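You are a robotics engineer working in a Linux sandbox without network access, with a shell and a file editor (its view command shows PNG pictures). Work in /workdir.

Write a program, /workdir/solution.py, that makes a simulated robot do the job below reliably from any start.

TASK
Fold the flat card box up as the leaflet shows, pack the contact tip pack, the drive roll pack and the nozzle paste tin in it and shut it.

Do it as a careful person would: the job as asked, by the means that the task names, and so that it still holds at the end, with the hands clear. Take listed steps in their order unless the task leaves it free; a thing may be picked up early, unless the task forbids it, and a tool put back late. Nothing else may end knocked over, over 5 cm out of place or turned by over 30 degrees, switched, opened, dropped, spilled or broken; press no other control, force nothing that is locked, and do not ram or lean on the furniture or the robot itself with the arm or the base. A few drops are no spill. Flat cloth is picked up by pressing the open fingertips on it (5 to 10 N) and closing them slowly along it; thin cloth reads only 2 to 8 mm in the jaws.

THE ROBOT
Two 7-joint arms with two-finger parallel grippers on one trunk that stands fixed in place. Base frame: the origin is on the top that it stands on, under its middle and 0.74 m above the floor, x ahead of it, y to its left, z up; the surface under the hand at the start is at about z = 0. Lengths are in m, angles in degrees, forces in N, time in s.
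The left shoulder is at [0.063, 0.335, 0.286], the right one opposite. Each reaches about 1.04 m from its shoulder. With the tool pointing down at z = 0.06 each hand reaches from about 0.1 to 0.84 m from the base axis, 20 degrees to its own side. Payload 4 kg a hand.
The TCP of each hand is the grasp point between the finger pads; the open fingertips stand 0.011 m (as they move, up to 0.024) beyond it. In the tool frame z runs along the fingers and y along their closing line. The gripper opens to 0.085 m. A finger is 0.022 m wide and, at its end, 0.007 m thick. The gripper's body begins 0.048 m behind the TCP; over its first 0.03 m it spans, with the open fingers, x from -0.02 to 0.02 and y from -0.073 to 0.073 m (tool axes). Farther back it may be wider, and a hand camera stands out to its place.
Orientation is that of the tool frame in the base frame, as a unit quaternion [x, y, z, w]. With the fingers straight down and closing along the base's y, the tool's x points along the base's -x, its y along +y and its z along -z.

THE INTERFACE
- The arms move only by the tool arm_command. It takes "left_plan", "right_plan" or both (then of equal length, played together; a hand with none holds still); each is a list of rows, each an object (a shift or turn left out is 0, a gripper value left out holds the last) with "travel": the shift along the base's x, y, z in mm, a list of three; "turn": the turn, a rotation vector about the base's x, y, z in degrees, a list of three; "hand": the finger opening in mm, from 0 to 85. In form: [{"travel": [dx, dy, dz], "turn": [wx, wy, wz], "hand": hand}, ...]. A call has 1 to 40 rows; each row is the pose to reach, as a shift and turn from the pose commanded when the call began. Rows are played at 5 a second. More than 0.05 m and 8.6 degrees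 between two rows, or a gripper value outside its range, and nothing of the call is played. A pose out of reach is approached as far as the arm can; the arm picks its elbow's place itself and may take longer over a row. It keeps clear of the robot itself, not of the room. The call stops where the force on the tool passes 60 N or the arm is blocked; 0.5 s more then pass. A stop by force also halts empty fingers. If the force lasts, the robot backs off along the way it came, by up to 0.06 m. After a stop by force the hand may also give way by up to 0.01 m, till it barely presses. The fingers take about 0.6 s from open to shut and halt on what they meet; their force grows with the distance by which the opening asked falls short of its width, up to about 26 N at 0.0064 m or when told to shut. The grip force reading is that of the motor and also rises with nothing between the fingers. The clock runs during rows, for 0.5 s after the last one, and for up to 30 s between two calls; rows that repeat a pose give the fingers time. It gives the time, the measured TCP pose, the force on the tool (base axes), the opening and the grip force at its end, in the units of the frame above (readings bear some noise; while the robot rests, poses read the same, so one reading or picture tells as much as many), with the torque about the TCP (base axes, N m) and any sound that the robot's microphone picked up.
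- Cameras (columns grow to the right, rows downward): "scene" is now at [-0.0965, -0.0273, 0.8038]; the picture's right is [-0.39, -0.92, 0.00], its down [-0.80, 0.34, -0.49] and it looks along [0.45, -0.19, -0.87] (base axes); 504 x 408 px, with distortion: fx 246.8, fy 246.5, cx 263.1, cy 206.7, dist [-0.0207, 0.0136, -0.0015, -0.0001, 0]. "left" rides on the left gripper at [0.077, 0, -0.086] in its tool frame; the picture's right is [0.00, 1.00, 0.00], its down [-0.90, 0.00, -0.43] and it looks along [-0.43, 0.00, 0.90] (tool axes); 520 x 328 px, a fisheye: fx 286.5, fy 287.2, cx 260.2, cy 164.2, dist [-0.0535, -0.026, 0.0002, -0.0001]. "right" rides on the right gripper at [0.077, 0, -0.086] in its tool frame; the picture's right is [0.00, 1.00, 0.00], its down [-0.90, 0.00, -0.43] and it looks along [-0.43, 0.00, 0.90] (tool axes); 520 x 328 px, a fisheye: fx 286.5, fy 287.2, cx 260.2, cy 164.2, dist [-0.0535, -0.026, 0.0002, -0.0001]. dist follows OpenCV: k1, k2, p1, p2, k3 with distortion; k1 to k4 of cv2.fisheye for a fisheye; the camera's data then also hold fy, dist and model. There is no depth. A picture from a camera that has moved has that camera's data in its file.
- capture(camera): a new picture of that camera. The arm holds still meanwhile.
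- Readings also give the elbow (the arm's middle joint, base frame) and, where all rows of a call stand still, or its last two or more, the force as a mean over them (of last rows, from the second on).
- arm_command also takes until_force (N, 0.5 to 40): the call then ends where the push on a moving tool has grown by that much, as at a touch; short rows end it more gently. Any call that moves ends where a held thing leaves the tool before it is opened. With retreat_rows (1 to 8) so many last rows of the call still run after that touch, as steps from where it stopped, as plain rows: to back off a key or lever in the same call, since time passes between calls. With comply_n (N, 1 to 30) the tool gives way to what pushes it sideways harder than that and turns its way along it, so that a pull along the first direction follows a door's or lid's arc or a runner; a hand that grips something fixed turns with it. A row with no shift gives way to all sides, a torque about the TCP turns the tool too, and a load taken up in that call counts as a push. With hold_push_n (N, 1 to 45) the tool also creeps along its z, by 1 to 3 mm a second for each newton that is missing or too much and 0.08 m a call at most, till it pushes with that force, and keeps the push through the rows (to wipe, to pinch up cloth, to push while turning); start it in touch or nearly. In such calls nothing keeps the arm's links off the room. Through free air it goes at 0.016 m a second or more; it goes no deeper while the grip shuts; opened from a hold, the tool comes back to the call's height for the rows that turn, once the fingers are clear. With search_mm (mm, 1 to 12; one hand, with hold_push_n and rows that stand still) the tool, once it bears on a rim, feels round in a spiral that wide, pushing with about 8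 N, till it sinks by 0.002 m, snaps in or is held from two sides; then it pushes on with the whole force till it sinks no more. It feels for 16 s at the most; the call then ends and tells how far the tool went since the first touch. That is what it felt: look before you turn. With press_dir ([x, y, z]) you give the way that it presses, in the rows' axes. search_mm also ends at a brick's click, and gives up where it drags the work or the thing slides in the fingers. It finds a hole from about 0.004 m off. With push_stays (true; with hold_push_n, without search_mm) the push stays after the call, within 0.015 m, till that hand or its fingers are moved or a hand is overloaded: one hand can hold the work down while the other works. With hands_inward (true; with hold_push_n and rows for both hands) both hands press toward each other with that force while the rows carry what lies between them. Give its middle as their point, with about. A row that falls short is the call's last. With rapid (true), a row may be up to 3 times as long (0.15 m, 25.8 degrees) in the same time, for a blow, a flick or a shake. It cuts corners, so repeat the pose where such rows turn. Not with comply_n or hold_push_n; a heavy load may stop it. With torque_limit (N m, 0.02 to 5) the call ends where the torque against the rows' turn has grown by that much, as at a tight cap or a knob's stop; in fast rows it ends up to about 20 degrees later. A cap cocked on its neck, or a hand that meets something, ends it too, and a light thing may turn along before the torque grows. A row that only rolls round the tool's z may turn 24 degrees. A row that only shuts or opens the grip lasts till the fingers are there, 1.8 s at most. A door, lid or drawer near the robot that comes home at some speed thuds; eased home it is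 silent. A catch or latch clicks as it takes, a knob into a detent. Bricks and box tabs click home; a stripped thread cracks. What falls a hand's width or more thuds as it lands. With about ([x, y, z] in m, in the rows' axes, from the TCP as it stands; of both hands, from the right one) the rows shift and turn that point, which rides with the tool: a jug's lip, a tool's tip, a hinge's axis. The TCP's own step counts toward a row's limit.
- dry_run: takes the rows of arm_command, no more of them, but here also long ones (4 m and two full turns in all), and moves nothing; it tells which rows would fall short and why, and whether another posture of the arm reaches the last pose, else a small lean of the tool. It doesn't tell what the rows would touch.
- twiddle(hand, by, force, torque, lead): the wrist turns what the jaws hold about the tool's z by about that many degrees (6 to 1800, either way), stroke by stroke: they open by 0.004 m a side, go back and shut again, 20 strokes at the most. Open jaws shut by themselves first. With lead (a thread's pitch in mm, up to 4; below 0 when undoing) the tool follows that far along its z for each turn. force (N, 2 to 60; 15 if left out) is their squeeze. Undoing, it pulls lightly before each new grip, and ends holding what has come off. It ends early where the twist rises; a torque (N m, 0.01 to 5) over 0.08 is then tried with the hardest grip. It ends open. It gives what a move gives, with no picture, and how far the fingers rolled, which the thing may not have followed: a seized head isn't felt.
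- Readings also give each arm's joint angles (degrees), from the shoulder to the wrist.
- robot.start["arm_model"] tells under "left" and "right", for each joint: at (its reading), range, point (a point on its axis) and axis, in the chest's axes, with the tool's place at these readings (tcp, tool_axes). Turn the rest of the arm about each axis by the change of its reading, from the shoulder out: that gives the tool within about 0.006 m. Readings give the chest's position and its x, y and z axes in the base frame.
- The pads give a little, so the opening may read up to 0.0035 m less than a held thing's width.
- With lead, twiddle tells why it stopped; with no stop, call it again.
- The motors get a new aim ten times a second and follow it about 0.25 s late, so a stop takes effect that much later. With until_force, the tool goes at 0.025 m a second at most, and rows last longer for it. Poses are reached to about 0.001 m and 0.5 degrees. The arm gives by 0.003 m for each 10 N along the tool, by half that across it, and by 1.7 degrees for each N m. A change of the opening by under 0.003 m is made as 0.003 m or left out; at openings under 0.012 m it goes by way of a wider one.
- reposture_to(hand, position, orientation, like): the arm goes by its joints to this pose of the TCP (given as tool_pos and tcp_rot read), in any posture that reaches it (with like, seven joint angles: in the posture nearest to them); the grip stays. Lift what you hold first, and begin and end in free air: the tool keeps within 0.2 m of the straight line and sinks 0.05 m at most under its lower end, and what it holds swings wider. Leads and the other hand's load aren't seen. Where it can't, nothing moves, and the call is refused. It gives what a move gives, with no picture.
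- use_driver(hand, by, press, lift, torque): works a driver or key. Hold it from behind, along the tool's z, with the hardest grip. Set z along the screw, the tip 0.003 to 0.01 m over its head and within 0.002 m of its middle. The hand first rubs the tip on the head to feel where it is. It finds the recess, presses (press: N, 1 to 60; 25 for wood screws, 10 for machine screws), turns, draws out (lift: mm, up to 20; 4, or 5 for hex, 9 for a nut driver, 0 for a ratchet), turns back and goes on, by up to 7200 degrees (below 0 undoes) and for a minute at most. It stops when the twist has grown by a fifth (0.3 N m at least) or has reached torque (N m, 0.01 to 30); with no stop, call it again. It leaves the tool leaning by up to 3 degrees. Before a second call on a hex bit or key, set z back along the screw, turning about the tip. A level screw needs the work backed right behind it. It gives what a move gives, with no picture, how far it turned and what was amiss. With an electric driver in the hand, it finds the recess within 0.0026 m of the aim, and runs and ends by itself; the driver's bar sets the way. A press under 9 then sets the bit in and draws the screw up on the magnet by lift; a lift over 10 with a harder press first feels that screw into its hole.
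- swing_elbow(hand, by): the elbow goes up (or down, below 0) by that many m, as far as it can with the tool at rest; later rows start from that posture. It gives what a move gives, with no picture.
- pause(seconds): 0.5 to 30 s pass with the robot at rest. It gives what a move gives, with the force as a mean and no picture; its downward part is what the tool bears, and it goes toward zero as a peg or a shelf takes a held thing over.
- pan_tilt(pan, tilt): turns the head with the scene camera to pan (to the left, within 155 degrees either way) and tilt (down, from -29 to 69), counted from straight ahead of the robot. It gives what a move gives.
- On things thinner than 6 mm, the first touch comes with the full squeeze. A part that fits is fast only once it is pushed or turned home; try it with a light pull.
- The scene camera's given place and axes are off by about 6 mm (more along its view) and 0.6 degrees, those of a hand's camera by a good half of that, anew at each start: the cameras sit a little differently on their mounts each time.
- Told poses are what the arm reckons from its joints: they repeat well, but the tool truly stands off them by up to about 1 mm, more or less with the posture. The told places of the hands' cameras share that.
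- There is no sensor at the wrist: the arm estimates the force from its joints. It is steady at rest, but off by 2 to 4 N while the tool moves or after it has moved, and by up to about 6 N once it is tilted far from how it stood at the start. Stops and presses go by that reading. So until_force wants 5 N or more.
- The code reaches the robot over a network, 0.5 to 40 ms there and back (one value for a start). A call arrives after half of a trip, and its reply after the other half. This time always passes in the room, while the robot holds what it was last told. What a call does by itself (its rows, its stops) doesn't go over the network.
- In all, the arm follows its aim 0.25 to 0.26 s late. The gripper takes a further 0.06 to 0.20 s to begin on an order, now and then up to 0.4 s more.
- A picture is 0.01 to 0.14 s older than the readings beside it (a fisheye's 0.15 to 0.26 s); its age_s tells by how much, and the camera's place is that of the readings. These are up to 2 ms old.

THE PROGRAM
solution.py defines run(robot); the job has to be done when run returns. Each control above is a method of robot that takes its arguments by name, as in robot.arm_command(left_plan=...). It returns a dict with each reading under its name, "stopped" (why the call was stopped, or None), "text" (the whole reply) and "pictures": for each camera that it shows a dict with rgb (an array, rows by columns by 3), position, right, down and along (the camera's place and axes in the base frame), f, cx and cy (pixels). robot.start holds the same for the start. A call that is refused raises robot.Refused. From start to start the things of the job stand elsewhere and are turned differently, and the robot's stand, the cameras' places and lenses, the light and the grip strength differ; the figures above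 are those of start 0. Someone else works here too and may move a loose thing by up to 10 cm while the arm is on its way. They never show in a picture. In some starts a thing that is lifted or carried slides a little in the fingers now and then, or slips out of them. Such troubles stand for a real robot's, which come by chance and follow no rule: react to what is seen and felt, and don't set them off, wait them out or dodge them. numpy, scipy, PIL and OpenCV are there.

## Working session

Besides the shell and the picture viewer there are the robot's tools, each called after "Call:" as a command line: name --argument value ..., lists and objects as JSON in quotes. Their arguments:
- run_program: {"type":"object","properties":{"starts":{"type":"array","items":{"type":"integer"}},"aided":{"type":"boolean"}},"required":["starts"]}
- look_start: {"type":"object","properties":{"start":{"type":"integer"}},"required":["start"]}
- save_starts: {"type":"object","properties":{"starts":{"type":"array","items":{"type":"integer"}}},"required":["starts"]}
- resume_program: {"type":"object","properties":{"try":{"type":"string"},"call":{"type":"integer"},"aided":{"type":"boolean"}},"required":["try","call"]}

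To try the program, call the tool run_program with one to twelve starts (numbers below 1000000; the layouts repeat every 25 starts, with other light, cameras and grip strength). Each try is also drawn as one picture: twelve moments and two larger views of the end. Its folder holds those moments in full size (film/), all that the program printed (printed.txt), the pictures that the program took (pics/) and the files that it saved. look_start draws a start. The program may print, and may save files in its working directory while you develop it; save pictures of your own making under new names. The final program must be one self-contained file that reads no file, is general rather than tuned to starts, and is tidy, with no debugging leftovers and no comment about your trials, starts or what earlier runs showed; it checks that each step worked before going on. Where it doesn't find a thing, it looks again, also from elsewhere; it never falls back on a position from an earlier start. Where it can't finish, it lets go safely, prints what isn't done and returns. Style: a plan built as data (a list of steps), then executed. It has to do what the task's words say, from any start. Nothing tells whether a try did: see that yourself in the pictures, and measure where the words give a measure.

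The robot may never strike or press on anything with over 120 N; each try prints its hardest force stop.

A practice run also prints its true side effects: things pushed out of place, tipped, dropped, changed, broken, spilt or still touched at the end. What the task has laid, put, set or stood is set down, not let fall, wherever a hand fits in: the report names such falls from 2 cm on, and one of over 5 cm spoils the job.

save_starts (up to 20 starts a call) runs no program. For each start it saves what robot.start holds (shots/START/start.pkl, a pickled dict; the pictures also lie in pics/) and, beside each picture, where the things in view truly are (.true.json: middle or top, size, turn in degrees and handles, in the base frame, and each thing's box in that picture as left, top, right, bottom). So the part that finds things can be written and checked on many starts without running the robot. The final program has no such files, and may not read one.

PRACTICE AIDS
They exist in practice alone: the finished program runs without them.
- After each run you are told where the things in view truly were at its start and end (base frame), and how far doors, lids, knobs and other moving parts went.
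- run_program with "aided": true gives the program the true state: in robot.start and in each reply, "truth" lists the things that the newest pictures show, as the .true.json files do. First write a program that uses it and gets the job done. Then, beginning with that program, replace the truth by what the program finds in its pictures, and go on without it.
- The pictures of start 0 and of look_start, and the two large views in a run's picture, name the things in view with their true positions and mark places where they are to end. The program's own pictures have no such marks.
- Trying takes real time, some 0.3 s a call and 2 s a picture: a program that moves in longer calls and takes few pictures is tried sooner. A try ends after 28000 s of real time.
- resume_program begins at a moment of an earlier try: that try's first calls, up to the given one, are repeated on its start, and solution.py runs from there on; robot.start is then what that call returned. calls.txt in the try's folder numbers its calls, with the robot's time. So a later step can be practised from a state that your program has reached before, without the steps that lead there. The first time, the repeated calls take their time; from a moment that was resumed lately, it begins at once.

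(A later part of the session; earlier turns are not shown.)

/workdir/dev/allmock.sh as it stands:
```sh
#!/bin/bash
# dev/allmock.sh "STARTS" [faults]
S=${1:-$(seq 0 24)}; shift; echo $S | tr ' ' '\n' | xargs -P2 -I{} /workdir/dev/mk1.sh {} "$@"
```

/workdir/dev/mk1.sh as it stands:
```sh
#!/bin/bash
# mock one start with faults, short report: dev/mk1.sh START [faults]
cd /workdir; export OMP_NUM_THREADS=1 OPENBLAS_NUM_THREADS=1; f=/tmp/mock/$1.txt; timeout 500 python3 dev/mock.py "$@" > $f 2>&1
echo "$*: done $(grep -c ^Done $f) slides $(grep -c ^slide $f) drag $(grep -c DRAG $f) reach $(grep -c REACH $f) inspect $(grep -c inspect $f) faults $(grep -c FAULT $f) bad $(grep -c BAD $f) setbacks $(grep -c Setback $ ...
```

Call:
run_program --starts '[6,7,13,10,20,14,17,24]' --aided true

```text
start 6: the program ran to its end; ended at 804 s after 490 calls; force stops 1, the hardest at 64 N; side effects: none; picture: runs/070_start6/film.png
truly, at the start (base frame, m): flat card box middle [0.294, -0.431, 0.002], turned 17.0 degrees; contact tip pack middle [0.444, -0.634, 0.009], turned -123.0 degrees; flat card box inside top [0.294, -0.43, 0.003], turned 17.0 degrees; drive roll pack middle [0.516, -0.5, 0.009], turned -87.0 degrees; nozzle paste tin middle [0.558, -0.682, 0.01], turned -128.0 degrees; leaflet middle [0.455, -0.09, 0.133], turned -63.0 degrees; flat card box inner wall middle [0.342, -0.587, 0.002], turned to -0.0 degrees (shut 90.0, open 0.0); flat card box wall top middle [0.333, -0.559, 0.002], turned to -0.0 degrees (shut 90.0, open 0.0); flat card box right front ear middle [0.432, -0.496, 0.002], turned to -0.0 degrees (shut 90.0, open 0.0); flat card box front wall middle [0.325, -0.53, 0.002], turned to -0.0 degrees (shut 90.0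, open 0.0); flat card box left front ear middle [0.216, -0.563, 0.002], turned to -0.0 degrees (shut 90.0, open 0.0); flat card box right side middle [0.402, -0.398, 0.002], turned to -0.0 degrees (shut 90.0, open 0.0); flat card box right lid wing middle [0.332, -0.206, 0.002], turned to 0.0 degrees (shut 90.0, open 0.0); flat card box left side middle [0.186, -0.465, 0.002], turned to -0.0 degrees (shut 90.0, open 0.0); flat card box right back ear middle [0.372, -0.3, 0.002], turned to 0.0 degrees (shut 90.0, open 0.0); flat card box back wall middle [0.264, -0.333, 0.002], turned to -0.0 degrees (shut 90.0, open 0.0)
truly, at the end (base frame, m): flat card box middle [0.259, -0.294, 0.002], turned -172.0 degrees; contact tip pack middle [0.444, -0.634, 0.009], turned -123.0 degrees; flat card box inside top [0.259, -0.296, 0.003], turned -172.0 degrees; drive roll pack middle [0.516, -0.5, 0.009], turned -87.0 degrees; nozzle paste tin middle [0.558, -0.682, 0.01], turned -128.0 degrees; leaflet middle [0.455, -0.09, 0.133], turned -63.0 degrees; flat card box right lid wing middle [0.185, -0.511, 0.002], turned to 0.1 degrees (shut 90.0, open 0.0); flat card box lid flap middle [0.299, -0.586, 0.002], turned to 0.0 degrees (shut 90.0, open 0.0); flat card box left front ear middle [0.309, -0.219, 0.03], turned to 100.5 degrees (shut 90.0, open 0.0); flat card box wall top middle [0.242, -0.169, 0.013], turned to 123.2 degrees (shut 90.0, open 0.0)
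truly, parts that move: flat card box inner wall turns from 90 (shut) to 0 (open) degrees: -0 at the start, -10.1 to 122 on the way, 53.9 at the end; flat card box wall top turns from 90 (shut) to 0 (open) degrees: -0 at the start, -0 to 157.2 on the way, 123.2 at the end; flat card box right front ear turns from 90 (shut) to 0 (open) degrees: -0 at the start, -69.6 to 172 on the way, 100.5 at the end; flat card box front wall turns from 90 (shut) to 0 (open) degrees: -0 at the start, -0.2 to 90.5 on the way, 9.2 at the end; flat card box left front ear turns from 90 (shut) to 0 (open) degrees: -0 at the start, -71.9 to 172.1 on the way, 100.5 at the end; flat card box right side turns from 90 (shut) to 0 (open) degrees: -0 at the start, -0 to 158.2 on the way, 86.2 at the end; flat card box right lid wing turns from 90 (shut) to 0 (open) degrees: 0 at the start, 0 to 0.1 on the way, 0.1 at the end; flat card box left side turns from 90 (shut) to 0 (open) degrees: -0 at the start, -0 to 159 on the way, 86.4 at the end
Setback: it did not work out to roll the front wall over the ears and lock it
Setback: the arm stopped in row 7 (left hand): the force on the tool passed its limit at 64 N (the readings are from after the stop); the commanded pose is now the measured one
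Setback: it did not work out to roll the front wall over the ears and lock it
Setback: it did not work out to roll the front wall over the ears and lock it
Setback: it did not work out to roll the front wall over the ears and lock it
Setback: it did not work out to roll the front wall over the ears and lock it
Setback: it did not work out to roll the front wall over the ears and lock it
Setback: it did not work out to roll the front wall over the ears and lock it
Not done: roll the front wall over the ears and lock it

start 7: the program ran to its end; ended at 644 s after 419 calls; force stops 0; side effects: none; picture: runs/070_start7/film.png
truly, at the start (base frame, m): flat card box middle [0.283, -0.417, 0.002], turned 28.0 degrees; contact tip pack middle [0.497, -0.547, 0.009], turned -136.0 degrees; flat card box inside top [0.282, -0.416, 0.003], turned 28.0 degrees; drive roll pack middle [0.608, -0.633, 0.009], turned 99.0 degrees; nozzle paste tin middle [0.424, -0.653, 0.01], turned -11.0 degrees; flat card box inner wall middle [0.359, -0.561, 0.002], turned to -0.0 degrees (shut 90.0, open 0.0); leaflet middle [0.538, -0.102, 0.133], turned -32.0 degrees; flat card box wall top middle [0.345, -0.535, 0.002], turned to -0.0 degrees (shut 90.0, open 0.0); flat card box front wall middle [0.331, -0.509, 0.002], turned to -0.0 degrees (shut 90.0, open 0.0); flat card box right front ear middle [0.431, -0.455, 0.002], turned to -0.0 degrees (shut 90.0, open 0.0); flat card box left front ear middle [0.231, -0.561, 0.002], turned to -0.0 degrees (shut 90.0, open 0.0); flat card box right side middle [0.382, -0.364, 0.002], turned to -0.0 degrees (shut 90.0, open 0.0); flat card box left side middle [0.183, -0.471, 0.002], turned to -0.0 degrees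 (shut 90.0, open 0.0); flat card box back wall middle [0.234, -0.326, 0.002], turned to -0.0 degrees (shut 90.0, open 0.0); flat card box right back ear middle [0.334, -0.274, 0.002], turned to 0.0 degrees (shut 90.0, open 0.0)
truly, at the end (base frame, m): flat card box middle [-0.229, -0.84, -0.679], turned 119.0 degrees; contact tip pack middle [0.497, -0.547, 0.009], turned -136.0 degrees; flat card box inside top [-0.227, -0.84, -0.681], turned 119.0 degrees; drive roll pack middle [0.608, -0.633, 0.009], turned 99.0 degrees; nozzle paste tin middle [0.424, -0.653, 0.01], turned -11.0 degrees; leaflet middle [0.538, -0.102, 0.133], turned -32.0 degrees
truly, parts that move: flat card box inner wall turns from 90 (shut) to 0 (open) degrees: -0 at the start, -0 to 125.9 on the way, 71.1 at the end; flat card box wall top turns from 90 (shut) to 0 (open) degrees: -0 at the start, -0 to 72.9 on the way, 34.4 at the end; flat card box front wall turns from 90 (shut) to 0 (open) degrees: -0 at the start, -0.1 to 90.6 on the way, 28.5 at the end; flat card box right front ear turns from 90 (shut) to 0 (open) degrees: -0 at the start, -70.9 to 172 on the way, 92.8 at the end; flat card box left front ear turns from 90 (shut) to 0 (open) degrees: -0 at the start, -73.9 to 172 on the way, 89.5 at the end; flat card box right side turns from 90 (shut) to 0 (open) degrees: -0 at the start, -0 to 158.6 on the way, 91.1 at the end; flat card box left side turns from 90 (shut) to 0 (open) degrees: -0 at the start, -0 to 159.6 on the way, 91 at the end; flat card box back wall turns from 90 (shut) to 0 (open) degrees: -0 at the start, -2.5 to 0.2 on the way, -2.5 at the end
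Setback: it did not work out to roll the front wall over the ears and lock it
Setback: a pose was out of reach
Setback: the box is not where it was
Setback: the arm stopped in row 10 (left hand): the arm was blocked (hand on the other arm); the commanded pose is now the measured one
Setback: the box is not in sight
Setback: the box is not in sight
Setback: the box is not in sight
Setback: the box is not in sight
Setback: the box is not in sight
Setback: the box is not in sight
Setback: the box is not in sight
Setback: the box is not in sight
Setback: the box is not in sight
Not done: roll the front wall over the ears and lock it

start 13: the program ran to its end; ended at 1241 s after 791 calls; force stops 7, the hardest at 79 N; side effects: none; picture: runs/070_start13/film.png
truly, at the start (base frame, m): flat card box middle [0.085, -0.167, 0.002], turned -177.0 degrees; contact tip pack middle [0.155, 0.272, 0.009], turned 142.0 degrees; flat card box inside top [0.085, -0.168, 0.003], turned -177.0 degrees; drive roll pack middle [0.246, 0.243, 0.009], turned -83.0 degrees; nozzle paste tin middle [0.131, 0.107, 0.01], turned -119.0 degrees; flat card box left front ear middle [0.193, -0.059, 0.002], turned to -0.0 degrees (shut 90.0, open 0.0); flat card box left side middle [0.198, -0.161, 0.002], turned to -0.0 degrees (shut 90.0, open 0.0); flat card box inner wall middle [0.077, -0.004, 0.002], turned to -0.0 degrees (shut 90.0, open 0.0); flat card box wall top middle [0.078, -0.034, 0.002], turned to -0.0 degrees (shut 90.0, open 0.0); flat card box front wall middle [0.08, -0.063, 0.002], turned to -0.0 degrees (shut 90.0, open 0.0); flat card box left back ear middle [0.203, -0.263, 0.002], turned to 0.0 degrees (shut 90.0, open 0.0)
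truly, at the end (base frame, m): flat card box middle [0.232, -0.198, 0.002], turned -166.0 degrees; contact tip pack middle [0.256, -0.168, 0.012], turned -75.0 degrees; flat card box inside top [0.232, -0.2, 0.003], turned -166.0 degrees; drive roll pack middle [0.199, -0.19, 0.012], turned 103.0 degrees; nozzle paste tin middle [0.264, -0.226, 0.013], turned 77.0 degrees; flat card box wall top middle [0.214, -0.127, 0.055], turned to 81.6 degrees (shut 90.0, open 0.0); flat card box front wall middle [0.213, -0.124, 0.028], turned to 89.5 degrees (shut 90.0, open 0.0); flat card box inner wall middle [0.215, -0.131, 0.029], turned to 97.6 degrees (shut 90.0, open 0.0); flat card box left side middle [0.316, -0.177, 0.028], turned to 89.6 degrees (shut 90.0, open 0.0); flat card box lid flap middle [0.278, -0.385, 0.163], turned to 68.4 degrees (shut 90.0, open 0.0); flat card box left back ear middle [0.304, -0.251, 0.028], turned to 97.8 degrees (shut 90.0, open 0.0); flat card box right side middle [0.148, -0.219, 0.028], turned to 89.6 degrees (shut 90.0, open 0.0); flat card box right lid wing middle [0.188, -0.363, 0.1], turned to 87.9 degrees (shut 90.0, open 0.0)
truly, parts that move: flat card box left front ear turns from 90 (shut) to 0 (open) degrees: -0 at the start, -72.7 to 172 on the way, 89.6 at the end; flat card box left side turns from 90 (shut) to 0 (open) degrees: -0 at the start, -0 to 159.2 on the way, 89.6 at the end; flat card box inner wall turns from 90 (shut) to 0 (open) degrees: -0 at the start, -0 to 110.4 on the way, 97.6 at the end; flat card box wall top turns from 90 (shut) to 0 (open) degrees: -0 at the start, -0 to 97.5 on the way, 81.6 at the end; flat card box front wall turns from 90 (shut) to 0 (open) degrees: -0 at the start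, -0 to 90.5 on the way, 89.5 at the end; flat card box left back ear turns from 90 (shut) to 0 (open) degrees: 0 at the start, -72.6 to 172.1 on the way, 97.8 at the end; flat card box left lid wing turns from 90 (shut) to 0 (open) degrees: 0 at the start, 0 to 160.4 on the way, 91.9 at the end; flat card box lid flap turns from 90 (shut) to 0 (open) degrees: 0 at the start, -27.1 to 119.2 on the way, 68.4 at the end
Setback: it did not work out to fold the left back ear in
Setback: a pose was out of reach
Setback: it did not work out to fold the lid's right wing
Setback: the arm stopped in row 11 (right hand): the force on the tool passed its limit at 68 N (the readings are from after the stop); the commanded pose is now the measured one
Setback: it did not work out to shut the lid and tuck it in
Setback: the arm stopped in row 11 (right hand): the force on the tool passed its limit at 70 N (the readings are from after the stop); the commanded pose is now the measured one
Setback: it did not work out to shut the lid and tuck it in
Setback: the arm stopped in row 11 (right hand): the force on the tool passed its limit at 71 N (the readings are from after the stop); the commanded pose is now the measured one
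Setback: it did not work out to shut the lid and tuck it in
Setback: the arm stopped in row 11 (right hand): the force on the tool passed its limit at 71 N (the readings are from after the stop); the commanded pose is now the measured one
Setback: it did not work out to shut the lid and tuck it in
Setback: the arm stopped in row 11 (right hand): the force on the tool passed its limit at 71 N (the readings are from after the stop); the commanded pose is now the measured one
Setback: it did not work out to shut the lid and tuck it in
Setback: the arm stopped in row 11 (right hand): the force on the tool passed its limit at 79 N (the readings are from after the stop); the commanded pose is now the measured one
Setback: it did not work out to shut the lid and tuck it in
Setback: the arm stopped in row 11 (right hand): the force on the tool passed its limit at 67 N (the readings are from after the stop); the commanded pose is now the measured one
Setback: it did not work out to shut the lid and tuck it in
Not done: shut the lid and tuck it in

start 10: the program ran to its end; ended at 828 s after 489 calls; force stops 1, the hardest at 60 N; side effects: none; picture: runs/070_start10/film.png
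truly, at the start (base frame, m): flat card box middle [0.27, -0.39, 0.002], turned 70.0 degrees; contact tip pack middle [0.36, -0.639, 0.009], turned 122.0 degrees; flat card box inside top [0.269, -0.389, 0.003], turned 70.0 degrees; drive roll pack middle [0.469, -0.545, 0.009], turned -60.0 degrees; nozzle paste tin middle [0.459, -0.68, 0.01], turned -27.0 degrees; leaflet middle [0.546, -0.211, 0.133], turned -66.0 degrees; flat card box left front ear middle [0.328, -0.531, 0.002], turned to -0.0 degrees (shut 90.0, open 0.0); flat card box inner wall middle [0.423, -0.445, 0.002], turned to -0.0 degrees (shut 90.0, open 0.0); flat card box wall top middle [0.395, -0.435, 0.002], turned to -0.0 degrees (shut 90.0, open 0.0); flat card box front wall middle [0.367, -0.425, 0.002], turned to -0.0 degrees (shut 90.0, open 0.0); flat card box left side middle [0.232, -0.496, 0.002], turned to -0.0 degrees (shut 90.0, open 0.0); flat card box right front ear middle [0.405, -0.318, 0.002], turned to -0.0 degrees (shut 90.0, open 0.0); flat card box right side middle [0.309, -0.283, 0.002], turned to -0.0 degrees (shut 90.0, open 0.0); flat card box right back ear middle [0.212, -0.249, 0.002], turned to 0.0 degrees (shut 90.0, open 0.0)
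truly, at the end (base frame, m): flat card box middle [0.268, -0.301, 0.002], turned 178.0 degrees; contact tip pack middle [0.36, -0.639, 0.009], turned 122.0 degrees; flat card box inside top [0.268, -0.303, 0.003], turned 178.0 degrees; drive roll pack middle [0.469, -0.545, 0.009], turned -60.0 degrees; nozzle paste tin middle [0.459, -0.68, 0.01], turned -27.0 degrees; flat card box right lid wing middle [0.159, -0.502, 0.002], turned to 0.0 degrees (shut 90.0, open 0.0); flat card box lid flap middle [0.258, -0.595, 0.002], turned to 0.0 degrees (shut 90.0, open 0.0); leaflet middle [0.546, -0.211, 0.133], turned -66.0 degrees; flat card box inner wall middle [0.272, -0.173, 0.046], turned to 25.4 degrees (shut 90.0, open 0.0); flat card box wall top middle [0.272, -0.172, 0.017], turned to 57.3 degrees (shut 90.0, open 0.0); flat card box left front ear middle [0.328, -0.231, 0.028], turned to 92.1 degrees (shut 90.0, open 0.0); flat card box lid middle [0.261, -0.502, 0.002], turned to -0.1 degrees (shut 90.0, open 0.0); flat card box front wall middle [0.271, -0.198, 0.008], turned to 13.2 degrees (shut 90.0, open 0.0)
truly, parts that move: flat card box left front ear turns from 90 (shut) to 0 (open) degrees: -0 at the start, -73.6 to 172.1 on the way, 92.1 at the end; flat card box inner wall turns from 90 (shut) to 0 (open) degrees: -0 at the start, -11.9 to 122.1 on the way, 25.4 at the end; flat card box wall top turns from 90 (shut) to 0 (open) degrees: -0 at the start, -0 to 119.3 on the way, 57.3 at the end; flat card box front wall turns from 90 (shut) to 0 (open) degrees: -0 at the start, -0.1 to 90.5 on the way, 13.2 at the end; flat card box left side turns from 90 (shut) to 0 (open) degrees: -0 at the start, -0 to 159.5 on the way, 90.1 at the end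; flat card box right front ear turns from 90 (shut) to 0 (open) degrees: -0 at the start, -72 to 172.1 on the way, 92.1 at the end; flat card box right side turns from 90 (shut) to 0 (open) degrees: -0 at the start, -0 to 159 on the way, 90.1 at the end; flat card box right back ear turns from 90 (shut) to 0 (open) degrees: 0 at the start, -71.9 to 172.1 on the way, 91.7 at the end
Setback: it did not work out to raise the right side
Setback: it did not work out to fold the left back ear in
Setback: it did not work out to roll the front wall over the ears and lock it
Setback: the arm stopped in row 6 (left hand): the force on the tool passed its limit at 60 N (the readings are from after the stop); the commanded pose is now the measured one
Setback: it did not work out to roll the front wall over the ears and lock it
Setback: it did not work out to roll the front wall over the ears and lock it
Setback: it did not work out to roll the front wall over the ears and lock it
Setback: it did not work out to roll the front wall over the ears and lock it
Setback: it did not work out to roll the front wall over the ears and lock it
Setback: it did not work out to roll the front wall over the ears and lock it
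Not done: roll the front wall over the ears and lock it

start 20: the program ran to its end; ended at 478 s after 303 calls; force stops 0; side effects: none; picture: runs/070_start20/film.png
truly, at the start (base frame, m): flat card box middle [0.15, 0.168, 0.002], turned 171.0 degrees; contact tip pack middle [0.253, 0.497, 0.009], turned 29.0 degrees; flat card box inside top [0.149, 0.166, 0.003], turned 171.0 degrees; drive roll pack middle [0.145, 0.636, 0.009], turned -132.0 degrees; nozzle paste tin middle [0.168, 0.452, 0.01], turned 74.0 degrees; flat card box left back ear middle [0.245, 0.049, 0.002], turned to 0.0 degrees (shut 90.0, open 0.0); flat card box left lid wing middle [0.219, -0.05, 0.002], turned to 0.0 degrees (shut 90.0, open 0.0); flat card box left side middle [0.262, 0.15, 0.002], turned to -0.0 degrees (shut 90.0, open 0.0); flat card box back wall middle [0.134, 0.066, 0.002], turned to -0.0 degrees (shut 90.0, open 0.0); flat card box lid middle [0.119, -0.031, 0.002], turned to 0.0 degrees (shut 90.0, open 0.0); flat card box left front ear middle [0.277, 0.252, 0.002], turned to -0.0 degrees (shut 90.0, open 0.0); flat card box lid flap middle [0.104, -0.123, 0.002], turned to 0.0 degrees (shut 90.0, open 0.0); flat card box front wall middle [0.166, 0.27, 0.002], turned to -0.0 degrees (shut 90.0, open 0.0)
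truly, at the end (base frame, m): flat card box middle [0.244, 0.037, 0.005], turned 168.0 degrees; contact tip pack middle [0.253, 0.497, 0.009], turned 29.0 degrees; flat card box inside top [0.244, 0.035, 0.006], turned 168.0 degrees; drive roll pack middle [0.145, 0.636, 0.009], turned -132.0 degrees; nozzle paste tin middle [0.168, 0.452, 0.01], turned 74.0 degrees; flat card box left side middle [0.354, 0.014, -0.001], turned to 0.6 degrees (shut 90.0, open 0.0); flat card box left back ear middle [0.333, -0.087, 0.0], turned to 0.4 degrees (shut 90.0, open 0.0); flat card box left front ear middle [0.375, 0.114, -0.002], turned to -0.0 degrees (shut 90.0, open 0.0); flat card box left lid wing middle [0.301, -0.184, 0.001], turned to 0.2 degrees (shut 90.0, open 0.0); flat card box back wall middle [0.222, -0.064, 0.005], turned to 0.1 degrees (shut 90.0, open 0.0); flat card box front wall middle [0.265, 0.138, 0.004], turned to 0.1 degrees (shut 90.0, open 0.0); flat card box lid middle [0.202, -0.16, 0.006], turned to -0.0 degrees (shut 90.0, open 0.0); flat card box wall top middle [0.271, 0.167, 0.004], turned to -0.0 degrees (shut 90.0, open 0.0); flat card box inner wall middle [0.277, 0.196, 0.003], turned to 0.0 degrees (shut 90.0, open 0.0); flat card box right side middle [0.133, 0.06, 0.005], turned to -10.1 degrees (shut 90.0, open 0.0); flat card box right back ear middle [0.112, -0.04, 0.006], turned to 0.3 degrees (shut 90.0, open 0.0)
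truly, parts that move: flat card box left back ear turns from 90 (shut) to 0 (open) degrees: 0 at the start, 0 to 0.4 on the way, 0.4 at the end; flat card box left lid wing turns from 90 (shut) to 0 (open) degrees: 0 at the start, 0 to 0.2 on the way, 0.2 at the end; flat card box left side turns from 90 (shut) to 0 (open) degrees: -0 at the start, -0 to 0.6 on the way, 0.6 at the end; flat card box back wall turns from 90 (shut) to 0 (open) degrees: -0 at the start, -0 to 0.2 on the way, 0.1 at the end; flat card box lid turns from 90 (shut) to 0 (open) degrees: 0 at the start, -0.1 to 0 on the way, -0 at the end; flat card box left front ear turns from 90 (shut) to 0 (open) degrees: -0 at the start, -0 to -0 on the way, -0 at the end; flat card box lid flap turns from 90 (shut) to 0 (open) degrees: 0 at the start, 0 to 0 on the way, 0 at the end; flat card box front wall turns from 90 (shut) to 0 (open) degrees: -0 at the start, -0 to 0.3 on the way, 0.1 at the end
Setback: the finger slipped off the card's edge
Setback: it did not work out to raise the right side
Setback: the box is not where it was
Setback: it did not work out to raise the right side
Setback: the box is not where it was
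Setback: it did not work out to raise the right side
Setback: the box is not where it was
Setback: it did not work out to raise the right side
Setback: the box is not where it was
Setback: it did not work out to raise the right side
Setback: the box is not where it was
Setback: it did not work out to raise the right side
Setback: the box is not where it was
Setback: it did not work out to raise the right side
Not done: raise the right side

start 14: the program ran to its end; ended at 685 s after 431 calls; force stops 0; side effects: none; picture: runs/070_start14/film.png
truly, at the start (base frame, m): flat card box middle [0.301, -0.362, 0.002], turned 66.0 degrees; contact tip pack middle [0.337, -0.615, 0.009], turned 99.0 degrees; flat card box inside top [0.299, -0.362, 0.003], turned 66.0 degrees; drive roll pack middle [0.418, -0.551, 0.009], turned 99.0 degrees; nozzle paste tin middle [0.485, -0.642, 0.01], turned -180.0 degrees; leaflet middle [0.561, -0.154, 0.133], turned -33.0 degrees; flat card box left front ear middle [0.349, -0.507, 0.002], turned to -0.0 degrees (shut 90.0, open 0.0); flat card box inner wall middle [0.45, -0.428, 0.002], turned to -0.0 degrees (shut 90.0, open 0.0); flat card box wall top middle [0.423, -0.416, 0.002], turned to -0.0 degrees (shut 90.0, open 0.0); flat card box front wall middle [0.396, -0.404, 0.002], turned to -0.0 degrees (shut 90.0, open 0.0); flat card box left side middle [0.255, -0.466, 0.002], turned to -0.0 degrees (shut 90.0, open 0.0); flat card box right front ear middle [0.44, -0.3, 0.002], turned to -0.0 degrees (shut 90.0, open 0.0); flat card box right side middle [0.347, -0.259, 0.002], turned to -0.0 degrees (shut 90.0, open 0.0); flat card box left back ear middle [0.162, -0.425, 0.002],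 turned to 0.0 degrees (shut 90.0, open 0.0)
truly, at the end (base frame, m): flat card box middle [0.424, -0.363, 0.002], turned 75.0 degrees; contact tip pack middle [0.337, -0.615, 0.009], turned 99.0 degrees; flat card box inside top [0.423, -0.362, 0.003], turned 75.0 degrees; drive roll pack middle [0.418, -0.551, 0.009], turned 99.0 degrees; nozzle paste tin middle [0.485, -0.642, 0.01], turned -180.0 degrees; flat card box left side middle [0.401, -0.446, 0.028], turned to 90.2 degrees (shut 90.0, open 0.0); flat card box left back ear middle [0.339, -0.398, 0.028], turned to 92.1 degrees (shut 90.0, open 0.0); flat card box wall top middle [0.495, -0.382, 0.055], turned to 81.9 degrees (shut 90.0, open 0.0); flat card box inner wall middle [0.491, -0.381, 0.029], turned to 97.2 degrees (shut 90.0, open 0.0); flat card box front wall middle [0.498, -0.383, 0.028], turned to 89.5 degrees (shut 90.0, open 0.0); flat card box left lid wing middle [0.2, -0.407, 0.002], turned to 0.1 degrees (shut 90.0, open 0.0); flat card box back wall middle [0.325, -0.335, 0.002], turned to 0.1 degrees (shut 90.0, open 0.0); leaflet middle [0.561, -0.154, 0.133], turned -33.0 degrees; flat card box right back ear middle [0.37, -0.288, 0.028], turned to 92.0 degrees (shut 90.0, open 0.0); flat card box right side middle [0.447, -0.279, 0.028], turned to 90.2 degrees (shut 90.0, open 0.0); flat card box lid middle [0.23, -0.309, 0.002], turned to -0.1 degrees (shut 90.0, open 0.0)
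truly, parts that move: flat card box left front ear turns from 90 (shut) to 0 (open) degrees: -0 at the start, -73.2 to 172 on the way, 89.6 at the end; flat card box inner wall turns from 90 (shut) to 0 (open) degrees: -0 at the start, -0 to 109.3 on the way, 97.2 at the end; flat card box wall top turns from 90 (shut) to 0 (open) degrees: -0 at the start, -0 to 96.7 on the way, 81.9 at the end; flat card box front wall turns from 90 (shut) to 0 (open) degrees: -0 at the start, -0.1 to 90 on the way, 89.5 at the end; flat card box left side turns from 90 (shut) to 0 (open) degrees: -0 at the start, -0 to 159.4 on the way, 90.2 at the end; flat card box right front ear turns from 90 (shut) to 0 (open) degrees: -0 at the start, -74.6 to 172 on the way, 89.6 at the end; flat card box right side turns from 90 (shut) to 0 (open) degrees: -0 at the start, -0 to 159.8 on the way, 90.2 at the end; flat card box left back ear turns from 90 (shut) to 0 (open) degrees: 0 at the start, -73.2 to 172 on the way, 92.1 at the end
Setback: the finger slipped off the card's edge
Setback: it did not work out to fold the back wall up and lay the lid back
Setback: the fingers missed the lid's flap
Setback: it did not work out to fold the back wall up and lay the lid back
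Setback: the fingers missed the lid's flap
Setback: it did not work out to fold the back wall up and lay the lid back
Setback: the fingers missed the lid's flap
Setback: it did not work out to fold the back wall up and lay the lid back
Setback: the fingers missed the lid's flap
Setback: it did not work out to fold the back wall up and lay the lid back
Setback: the fingers missed the lid's flap
Setback: it did not work out to fold the back wall up and lay the lid back
Setback: the fingers missed the lid's flap
Setback: it did not work out to fold the back wall up and lay the lid back
Not done: fold the back wall up and lay the lid back

start 17: the program ran to its end; ended at 1320 s after 828 calls; force stops 2, the hardest at 65 N; side effects: none; picture: runs/070_start17/film.png
truly, at the start (base frame, m): flat card box middle [0.172, -0.17, 0.002], turned 162.0 degrees; contact tip pack middle [0.203, 0.308, 0.009], turned 42.0 degrees; flat card box inside top [0.171, -0.171, 0.003], turned 162.0 degrees; drive roll pack middle [0.208, 0.163, 0.009], turned -157.0 degrees; nozzle paste tin middle [0.037, 0.095, 0.01], turned -129.0 degrees; flat card box left front ear middle [0.311, -0.108, 0.002], turned to -0.0 degrees (shut 90.0, open 0.0); flat card box inner wall middle [0.223, -0.015, 0.002], turned to -0.0 degrees (shut 90.0, open 0.0); flat card box wall top middle [0.214, -0.043, 0.002], turned to -0.0 degrees (shut 90.0, open 0.0); flat card box front wall middle [0.204, -0.072, 0.002], turned to -0.0 degrees (shut 90.0, open 0.0); flat card box left side middle [0.279, -0.206, 0.002], turned to -0.0 degrees (shut 90.0, open 0.0); flat card box right front ear middle [0.097, -0.037, 0.002], turned to -0.0 degrees (shut 90.0, open 0.0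)
truly, at the end (base frame, m): flat card box middle [0.237, 0.029, 0.002], turned -179.0 degrees; contact tip pack middle [0.266, 0.053, 0.012], turned -89.0 degrees; flat card box inside top [0.237, 0.027, 0.003], turned -179.0 degrees; drive roll pack middle [0.206, 0.044, 0.012], turned -89.0 degrees; nozzle paste tin middle [0.261, -0.01, 0.013], turned 52.0 degrees; flat card box left lid wing middle [0.322, -0.136, 0.088], turned to 91.7 degrees (shut 90.0, open 0.0); flat card box left side middle [0.323, 0.03, 0.028], turned to 90.0 degrees (shut 90.0, open 0.0); flat card box left back ear middle [0.295, -0.042, 0.028], turned to 92.5 degrees (shut 90.0, open 0.0); flat card box lid flap middle [0.241, -0.192, 0.14], turned to 69.0 degrees (shut 90.0, open 0.0); flat card box wall top middle [0.235, 0.102, 0.055], turned to 81.3 degrees (shut 90.0, open 0.0); flat card box lid middle [0.24, -0.149, 0.071], turned to 21.2 degrees (shut 90.0, open 0.0); flat card box front wall middle [0.235, 0.105, 0.028], turned to 89.5 degrees (shut 90.0, open 0.0); flat card box inner wall middle [0.235, 0.098, 0.029], turned to 97.8 degrees (shut 90.0, open 0.0); flat card box back wall middle [0.239, -0.073, 0.012], turned to 22.3 degrees (shut 90.0, open 0.0); flat card box right back ear middle [0.181, -0.044, 0.028], turned to 93.5 degrees (shut 90.0, open 0.0); flat card box right lid wing middle [0.159, -0.139, 0.088], turned to 93.0 degrees (shut 90.0, open 0.0)
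truly, parts that move: flat card box left front ear turns from 90 (shut) to 0 (open) degrees: -0 at the start, -73.8 to 172 on the way, 89.6 at the end; flat card box inner wall turns from 90 (shut) to 0 (open) degrees: -0 at the start, -0 to 110.6 on the way, 97.8 at the end; flat card box wall top turns from 90 (shut) to 0 (open) degrees: -0 at the start, -0 to 85.2 on the way, 81.3 at the end; flat card box front wall turns from 90 (shut) to 0 (open) degrees: -0 at the start, -0 to 90.5 on the way, 89.5 at the end; flat card box left side turns from 90 (shut) to 0 (open) degrees: -0 at the start, -0 to 159.6 on the way, 90 at the end; flat card box right front ear turns from 90 (shut) to 0 (open) degrees: -0 at the start, -72.9 to 172 on the way, 89.6 at the end; flat card box left lid wing turns from 90 (shut) to 0 (open) degrees: 0 at the start, 0 to 158.6 on the way, 91.7 at the end; flat card box left back ear turns from 90 (shut) to 0 (open) degrees: 0 at the start, -73.7 to 172 on the way, 92.5 at the end
Setback: the fingers did not close on the contact tip pack
Setback: it did not work out to pack the contact tip pack
Setback: the arm stopped in row 11 (right hand): the force on the tool passed its limit at 64 N (the readings are from after the stop); the commanded pose is now the measured one
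Setback: it did not work out to shut the lid and tuck it in
Setback: the arm stopped in row 11 (right hand): the force on the tool passed its limit at 65 N (the readings are from after the stop); the commanded pose is now the measured one
Setback: the box is not where it was
Setback: the box does not look as it should
Setback: the box does not look as it should
Setback: the box does not look as it should
Setback: the box does not look as it should
Setback: the box does not look as it should
Setback: the box does not look as it should
Setback: the box does not look as it should
Setback: the box does not look as it should
Setback: the box does not look as it should
Setback: the box does not look as it should
Not done: shut the lid and tuck it in

start 24: the program ran to its end; ended at 839 s after 453 calls; force stops 0; side effects: none; picture: runs/070_start24/film.png
truly, at the start (base frame, m): flat card box middle [0.255, -0.331, 0.002], turned 54.0 degrees; contact tip pack middle [0.461, -0.638, 0.009], turned -64.0 degrees; flat card box inside top [0.254, -0.33, 0.003], turned 54.0 degrees; drive roll pack middle [0.421, -0.558, 0.009], turned -140.0 degrees; nozzle paste tin middle [0.551, -0.564, 0.01], turned 108.0 degrees; flat card box inner wall middle [0.387, -0.427, 0.002], turned to -0.0 degrees (shut 90.0, open 0.0); leaflet middle [0.45, -0.132, 0.133], turned -49.0 degrees; flat card box wall top middle [0.363, -0.41, 0.002], turned to -0.0 degrees (shut 90.0, open 0.0); flat card box front wall middle [0.339, -0.392, 0.002], turned to -0.0 degrees (shut 90.0, open 0.0); flat card box left front ear middle [0.272, -0.483, 0.002], turned to -0.0 degrees (shut 90.0, open 0.0); flat card box right front ear middle [0.405, -0.3, 0.002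], turned to -0.0 degrees (shut 90.0, open 0.0); flat card box left side middle [0.189, -0.423, 0.002], turned to -0.0 degrees (shut 90.0, open 0.0); flat card box right back ear middle [0.239, -0.18, 0.002], turned to 0.0 degrees (shut 90.0, open 0.0); flat card box right side middle [0.322, -0.24, 0.002], turned to -0.0 degrees (shut 90.0, open 0.0); flat card box right lid wing middle [0.15, -0.129, 0.002], turned to 0.0 degrees (shut 90.0, open 0.0); flat card box back wall middle [0.172, -0.271, 0.002], turned to -0.0 degrees (shut 90.0, open 0.0)
truly, at the end (base frame, m): flat card box middle [0.253, -0.444, 0.002], turned 110.0 degrees; contact tip pack middle [0.461, -0.638, 0.009], turned -64.0 degrees; flat card box inside top [0.251, -0.444, 0.003], turned 110.0 degrees; drive roll pack middle [0.421, -0.558, 0.009], turned -140.0 degrees; nozzle paste tin middle [0.551, -0.564, 0.01], turned 108.0 degrees; flat card box left side middle [0.282, -0.526, 0.028], turned to 89.6 degrees (shut 90.0, open 0.0); flat card box left front ear middle [0.34, -0.474, 0.028], turned to 92.1 degrees (shut 90.0, open 0.0); flat card box inner wall middle [0.366, -0.404, 0.073], turned to 24.9 degrees (shut 90.0, open 0.0); flat card box wall top middle [0.359, -0.406, 0.044], turned to 6.2 degrees (shut 90.0, open 0.0); flat card box front wall middle [0.341, -0.412, 0.022], turned to 48.9 degrees (shut 90.0, open 0.0); flat card box left back ear middle [0.205, -0.522, 0.028], turned to 93.6 degrees (shut 90.0, open 0.0); leaflet middle [0.45, -0.132, 0.133], turned -49.0 degrees; flat card box right front ear middle [0.3, -0.362, 0.032], turned to 92.3 degrees (shut 90.0, open 0.0); flat card box back wall middle [0.155, -0.479, 0.002], turned to 0.0 degrees (shut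 90.0, open 0.0); flat card box right back ear middle [0.164, -0.411, 0.032], turned to 91.7 degrees (shut 90.0, open 0.0); flat card box right side middle [0.222, -0.359, 0.028], turned to 82.4 degrees (shut 90.0, open 0.0)
truly, parts that move: flat card box inner wall turns from 90 (shut) to 0 (open) degrees: -0 at the start, -0 to 71 on the way, 24.9 at the end; flat card box wall top turns from 90 (shut) to 0 (open) degrees: -0 at the start, -1.1 to 15.2 on the way, 6.2 at the end; flat card box front wall turns from 90 (shut) to 0 (open) degrees: -0 at the start, -0.1 to 90.5 on the way, 48.9 at the end; flat card box left front ear turns from 90 (shut) to 0 (open) degrees: -0 at the start, -73.6 to 172.1 on the way, 92.1 at the end; flat card box right front ear turns from 90 (shut) to 0 (open) degrees: -0 at the start, -71.3 to 172 on the way, 92.3 at the end; flat card box left side turns from 90 (shut) to 0 (open) degrees: -0 at the start, -0 to 159.5 on the way, 89.6 at the end; flat card box right back ear turns from 90 (shut) to 0 (open) degrees: 0 at the start, -71.2 to 172.1 on the way, 91.7 at the end; flat card box right side turns from 90 (shut) to 0 (open) degrees: -0 at the start, -0 to 158.8 on the way, 82.4 at the end
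Setback: the box is not where it was
Setback: the box does not look as it should
Setback: the box does not look as it should
Setback: the box does not look as it should
Setback: the box does not look as it should
Setback: the box does not look as it should
Setback: the box does not look as it should
Setback: the box does not look as it should
Setback: the box does not look as it should
Setback: the box does not look as it should
Setback: the box does not look as it should
Setback: the box does not look as it should
Setback: the box does not look as it should
Not done: roll the front wall over the ears and lock it
```

```bash
cd /workdir
for s in 6 7 10 24; do echo "== $s"; awk '/choice roll/{c++} c==1' runs/070_start$s/log.txt | cut -c1-190 | head -12; done
```

```text
== 6
choice roll the front wall over the ears and lock it 0.83 left [   0. -202.    3.] [ 0.  0. -1.] hold [ 0.  45.   7.5] [-0.  -0.6 -0.8]
  look 30 t480 1.5 m0.98 sd0.8 err [ 0.3 -0.6] -0.2
   catch off -2.9 [12.2 -0.7  4. ] table 0.0
   top lag 1.3 1.2
   lock 7 9.3 [-3.1  8.4 23.7] 
   lock 5 9.3 [-1.6  4.  11.8] 
   lock 8 9.3 [-1.4  3.4 13.4] 
  look 31 t524 1.5 m0.97 sd0.9 err [ 0.1 -0.9] -0.2 front 51(52) c67 top 42(31)! c41 inner 60(72)! c33
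Setback: it did not work out to roll the front wall over the ears and lock it
== 7
choice roll the front wall over the ears and lock it 0.73 left [   0. -202.    3.] [-0.4  0.  -0.9] hold [ 0.  25.   7.8] [ 0.3 -0.3 -0.9]
  look 23 t383 1.5 m0.98 sd0.8 err [ 0.  -0.2] -0.1
   catch off -2.7 [12.9  0.   2.5] table 0.0
   top lag 7.1 10.3
   lock 7 9.6 [-4.2  5.4 13.7] 
   lock 5 9.1 [-8.   5.   7.9] 
   lock 8 9.1 [-7.2  5.2 11. ] 
  look 24 t426 1.5 m0.97 sd1.0 err [-0.5 -0. ] 0.1 front 51(52) c64 top 45(31)! c37 inner 57(71)! c31
Setback: it did not work out to roll the front wall over the ears and lock it
== 10
choice roll the front wall over the ears and lock it 0.82 left [   0. -202.    3.] [ 0.  0. -1.] hold [ 0.  45.   7.5] [-0.  -0.6 -0.8]
  look 29 t472 1.5 m0.98 sd0.8 err [-0.4 -0.4] 0.1
   catch off -2.7 [16.5 -0.7  4.8] table -0.3
   top lag 0.9 3.3
   lock 7 10.0 [-1.3  7.3 21. ] 
   lock 5 9.2 [-3.3  6.8 17. ] 
   lock 8 9.6 [-0.5  3.2 10.8] 
  look 30 t515 1.5 m0.97 sd0.9 err [-0.3  0.1] 0.2 front 51(52) c73 top 42(30)! c41 inner 62(72)! c29
Setback: it did not work out to roll the front wall over the ears and lock it
== 24
choice roll the front wall over the ears and lock it 0.54 left [ -15. -202.    3.] [-0.4  0.  -0.9] hold [ 0.  25.   7.8] [ 0.3 -0.3 -0.9]
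  look 25 t395 1.5 m0.98 sd0.8 err [ 0.  -0.4] -0.6
   catch off -2.7 [16.8  2.3  4.6] table -0.1
   top lag 9.0 8.0
   lock 7 7.1 [ 1.2 16.  34.4] 
   lock 5 5.2 [ 3.1 11.6 34. ] 
   lock 8 9.9 [ 2.2 13.  33.4] 
  look 26 t440 LOST 6 m0.51 sd5.3 err [  0.6 -25.1] -1.6 front 90(56)! c15? top 82(7)! c5? inner 98(26)! c8? Rside 83(82) c14 Rbear 92(92) c4 Rfear 93(92) c-0 Lside 90(90) c18 Lbear 94(94) c
Setback: the box is not where it was
Setback: the box does not look as it should
Setback: the box does not look as it should
Setback: the box does not look as it should
```

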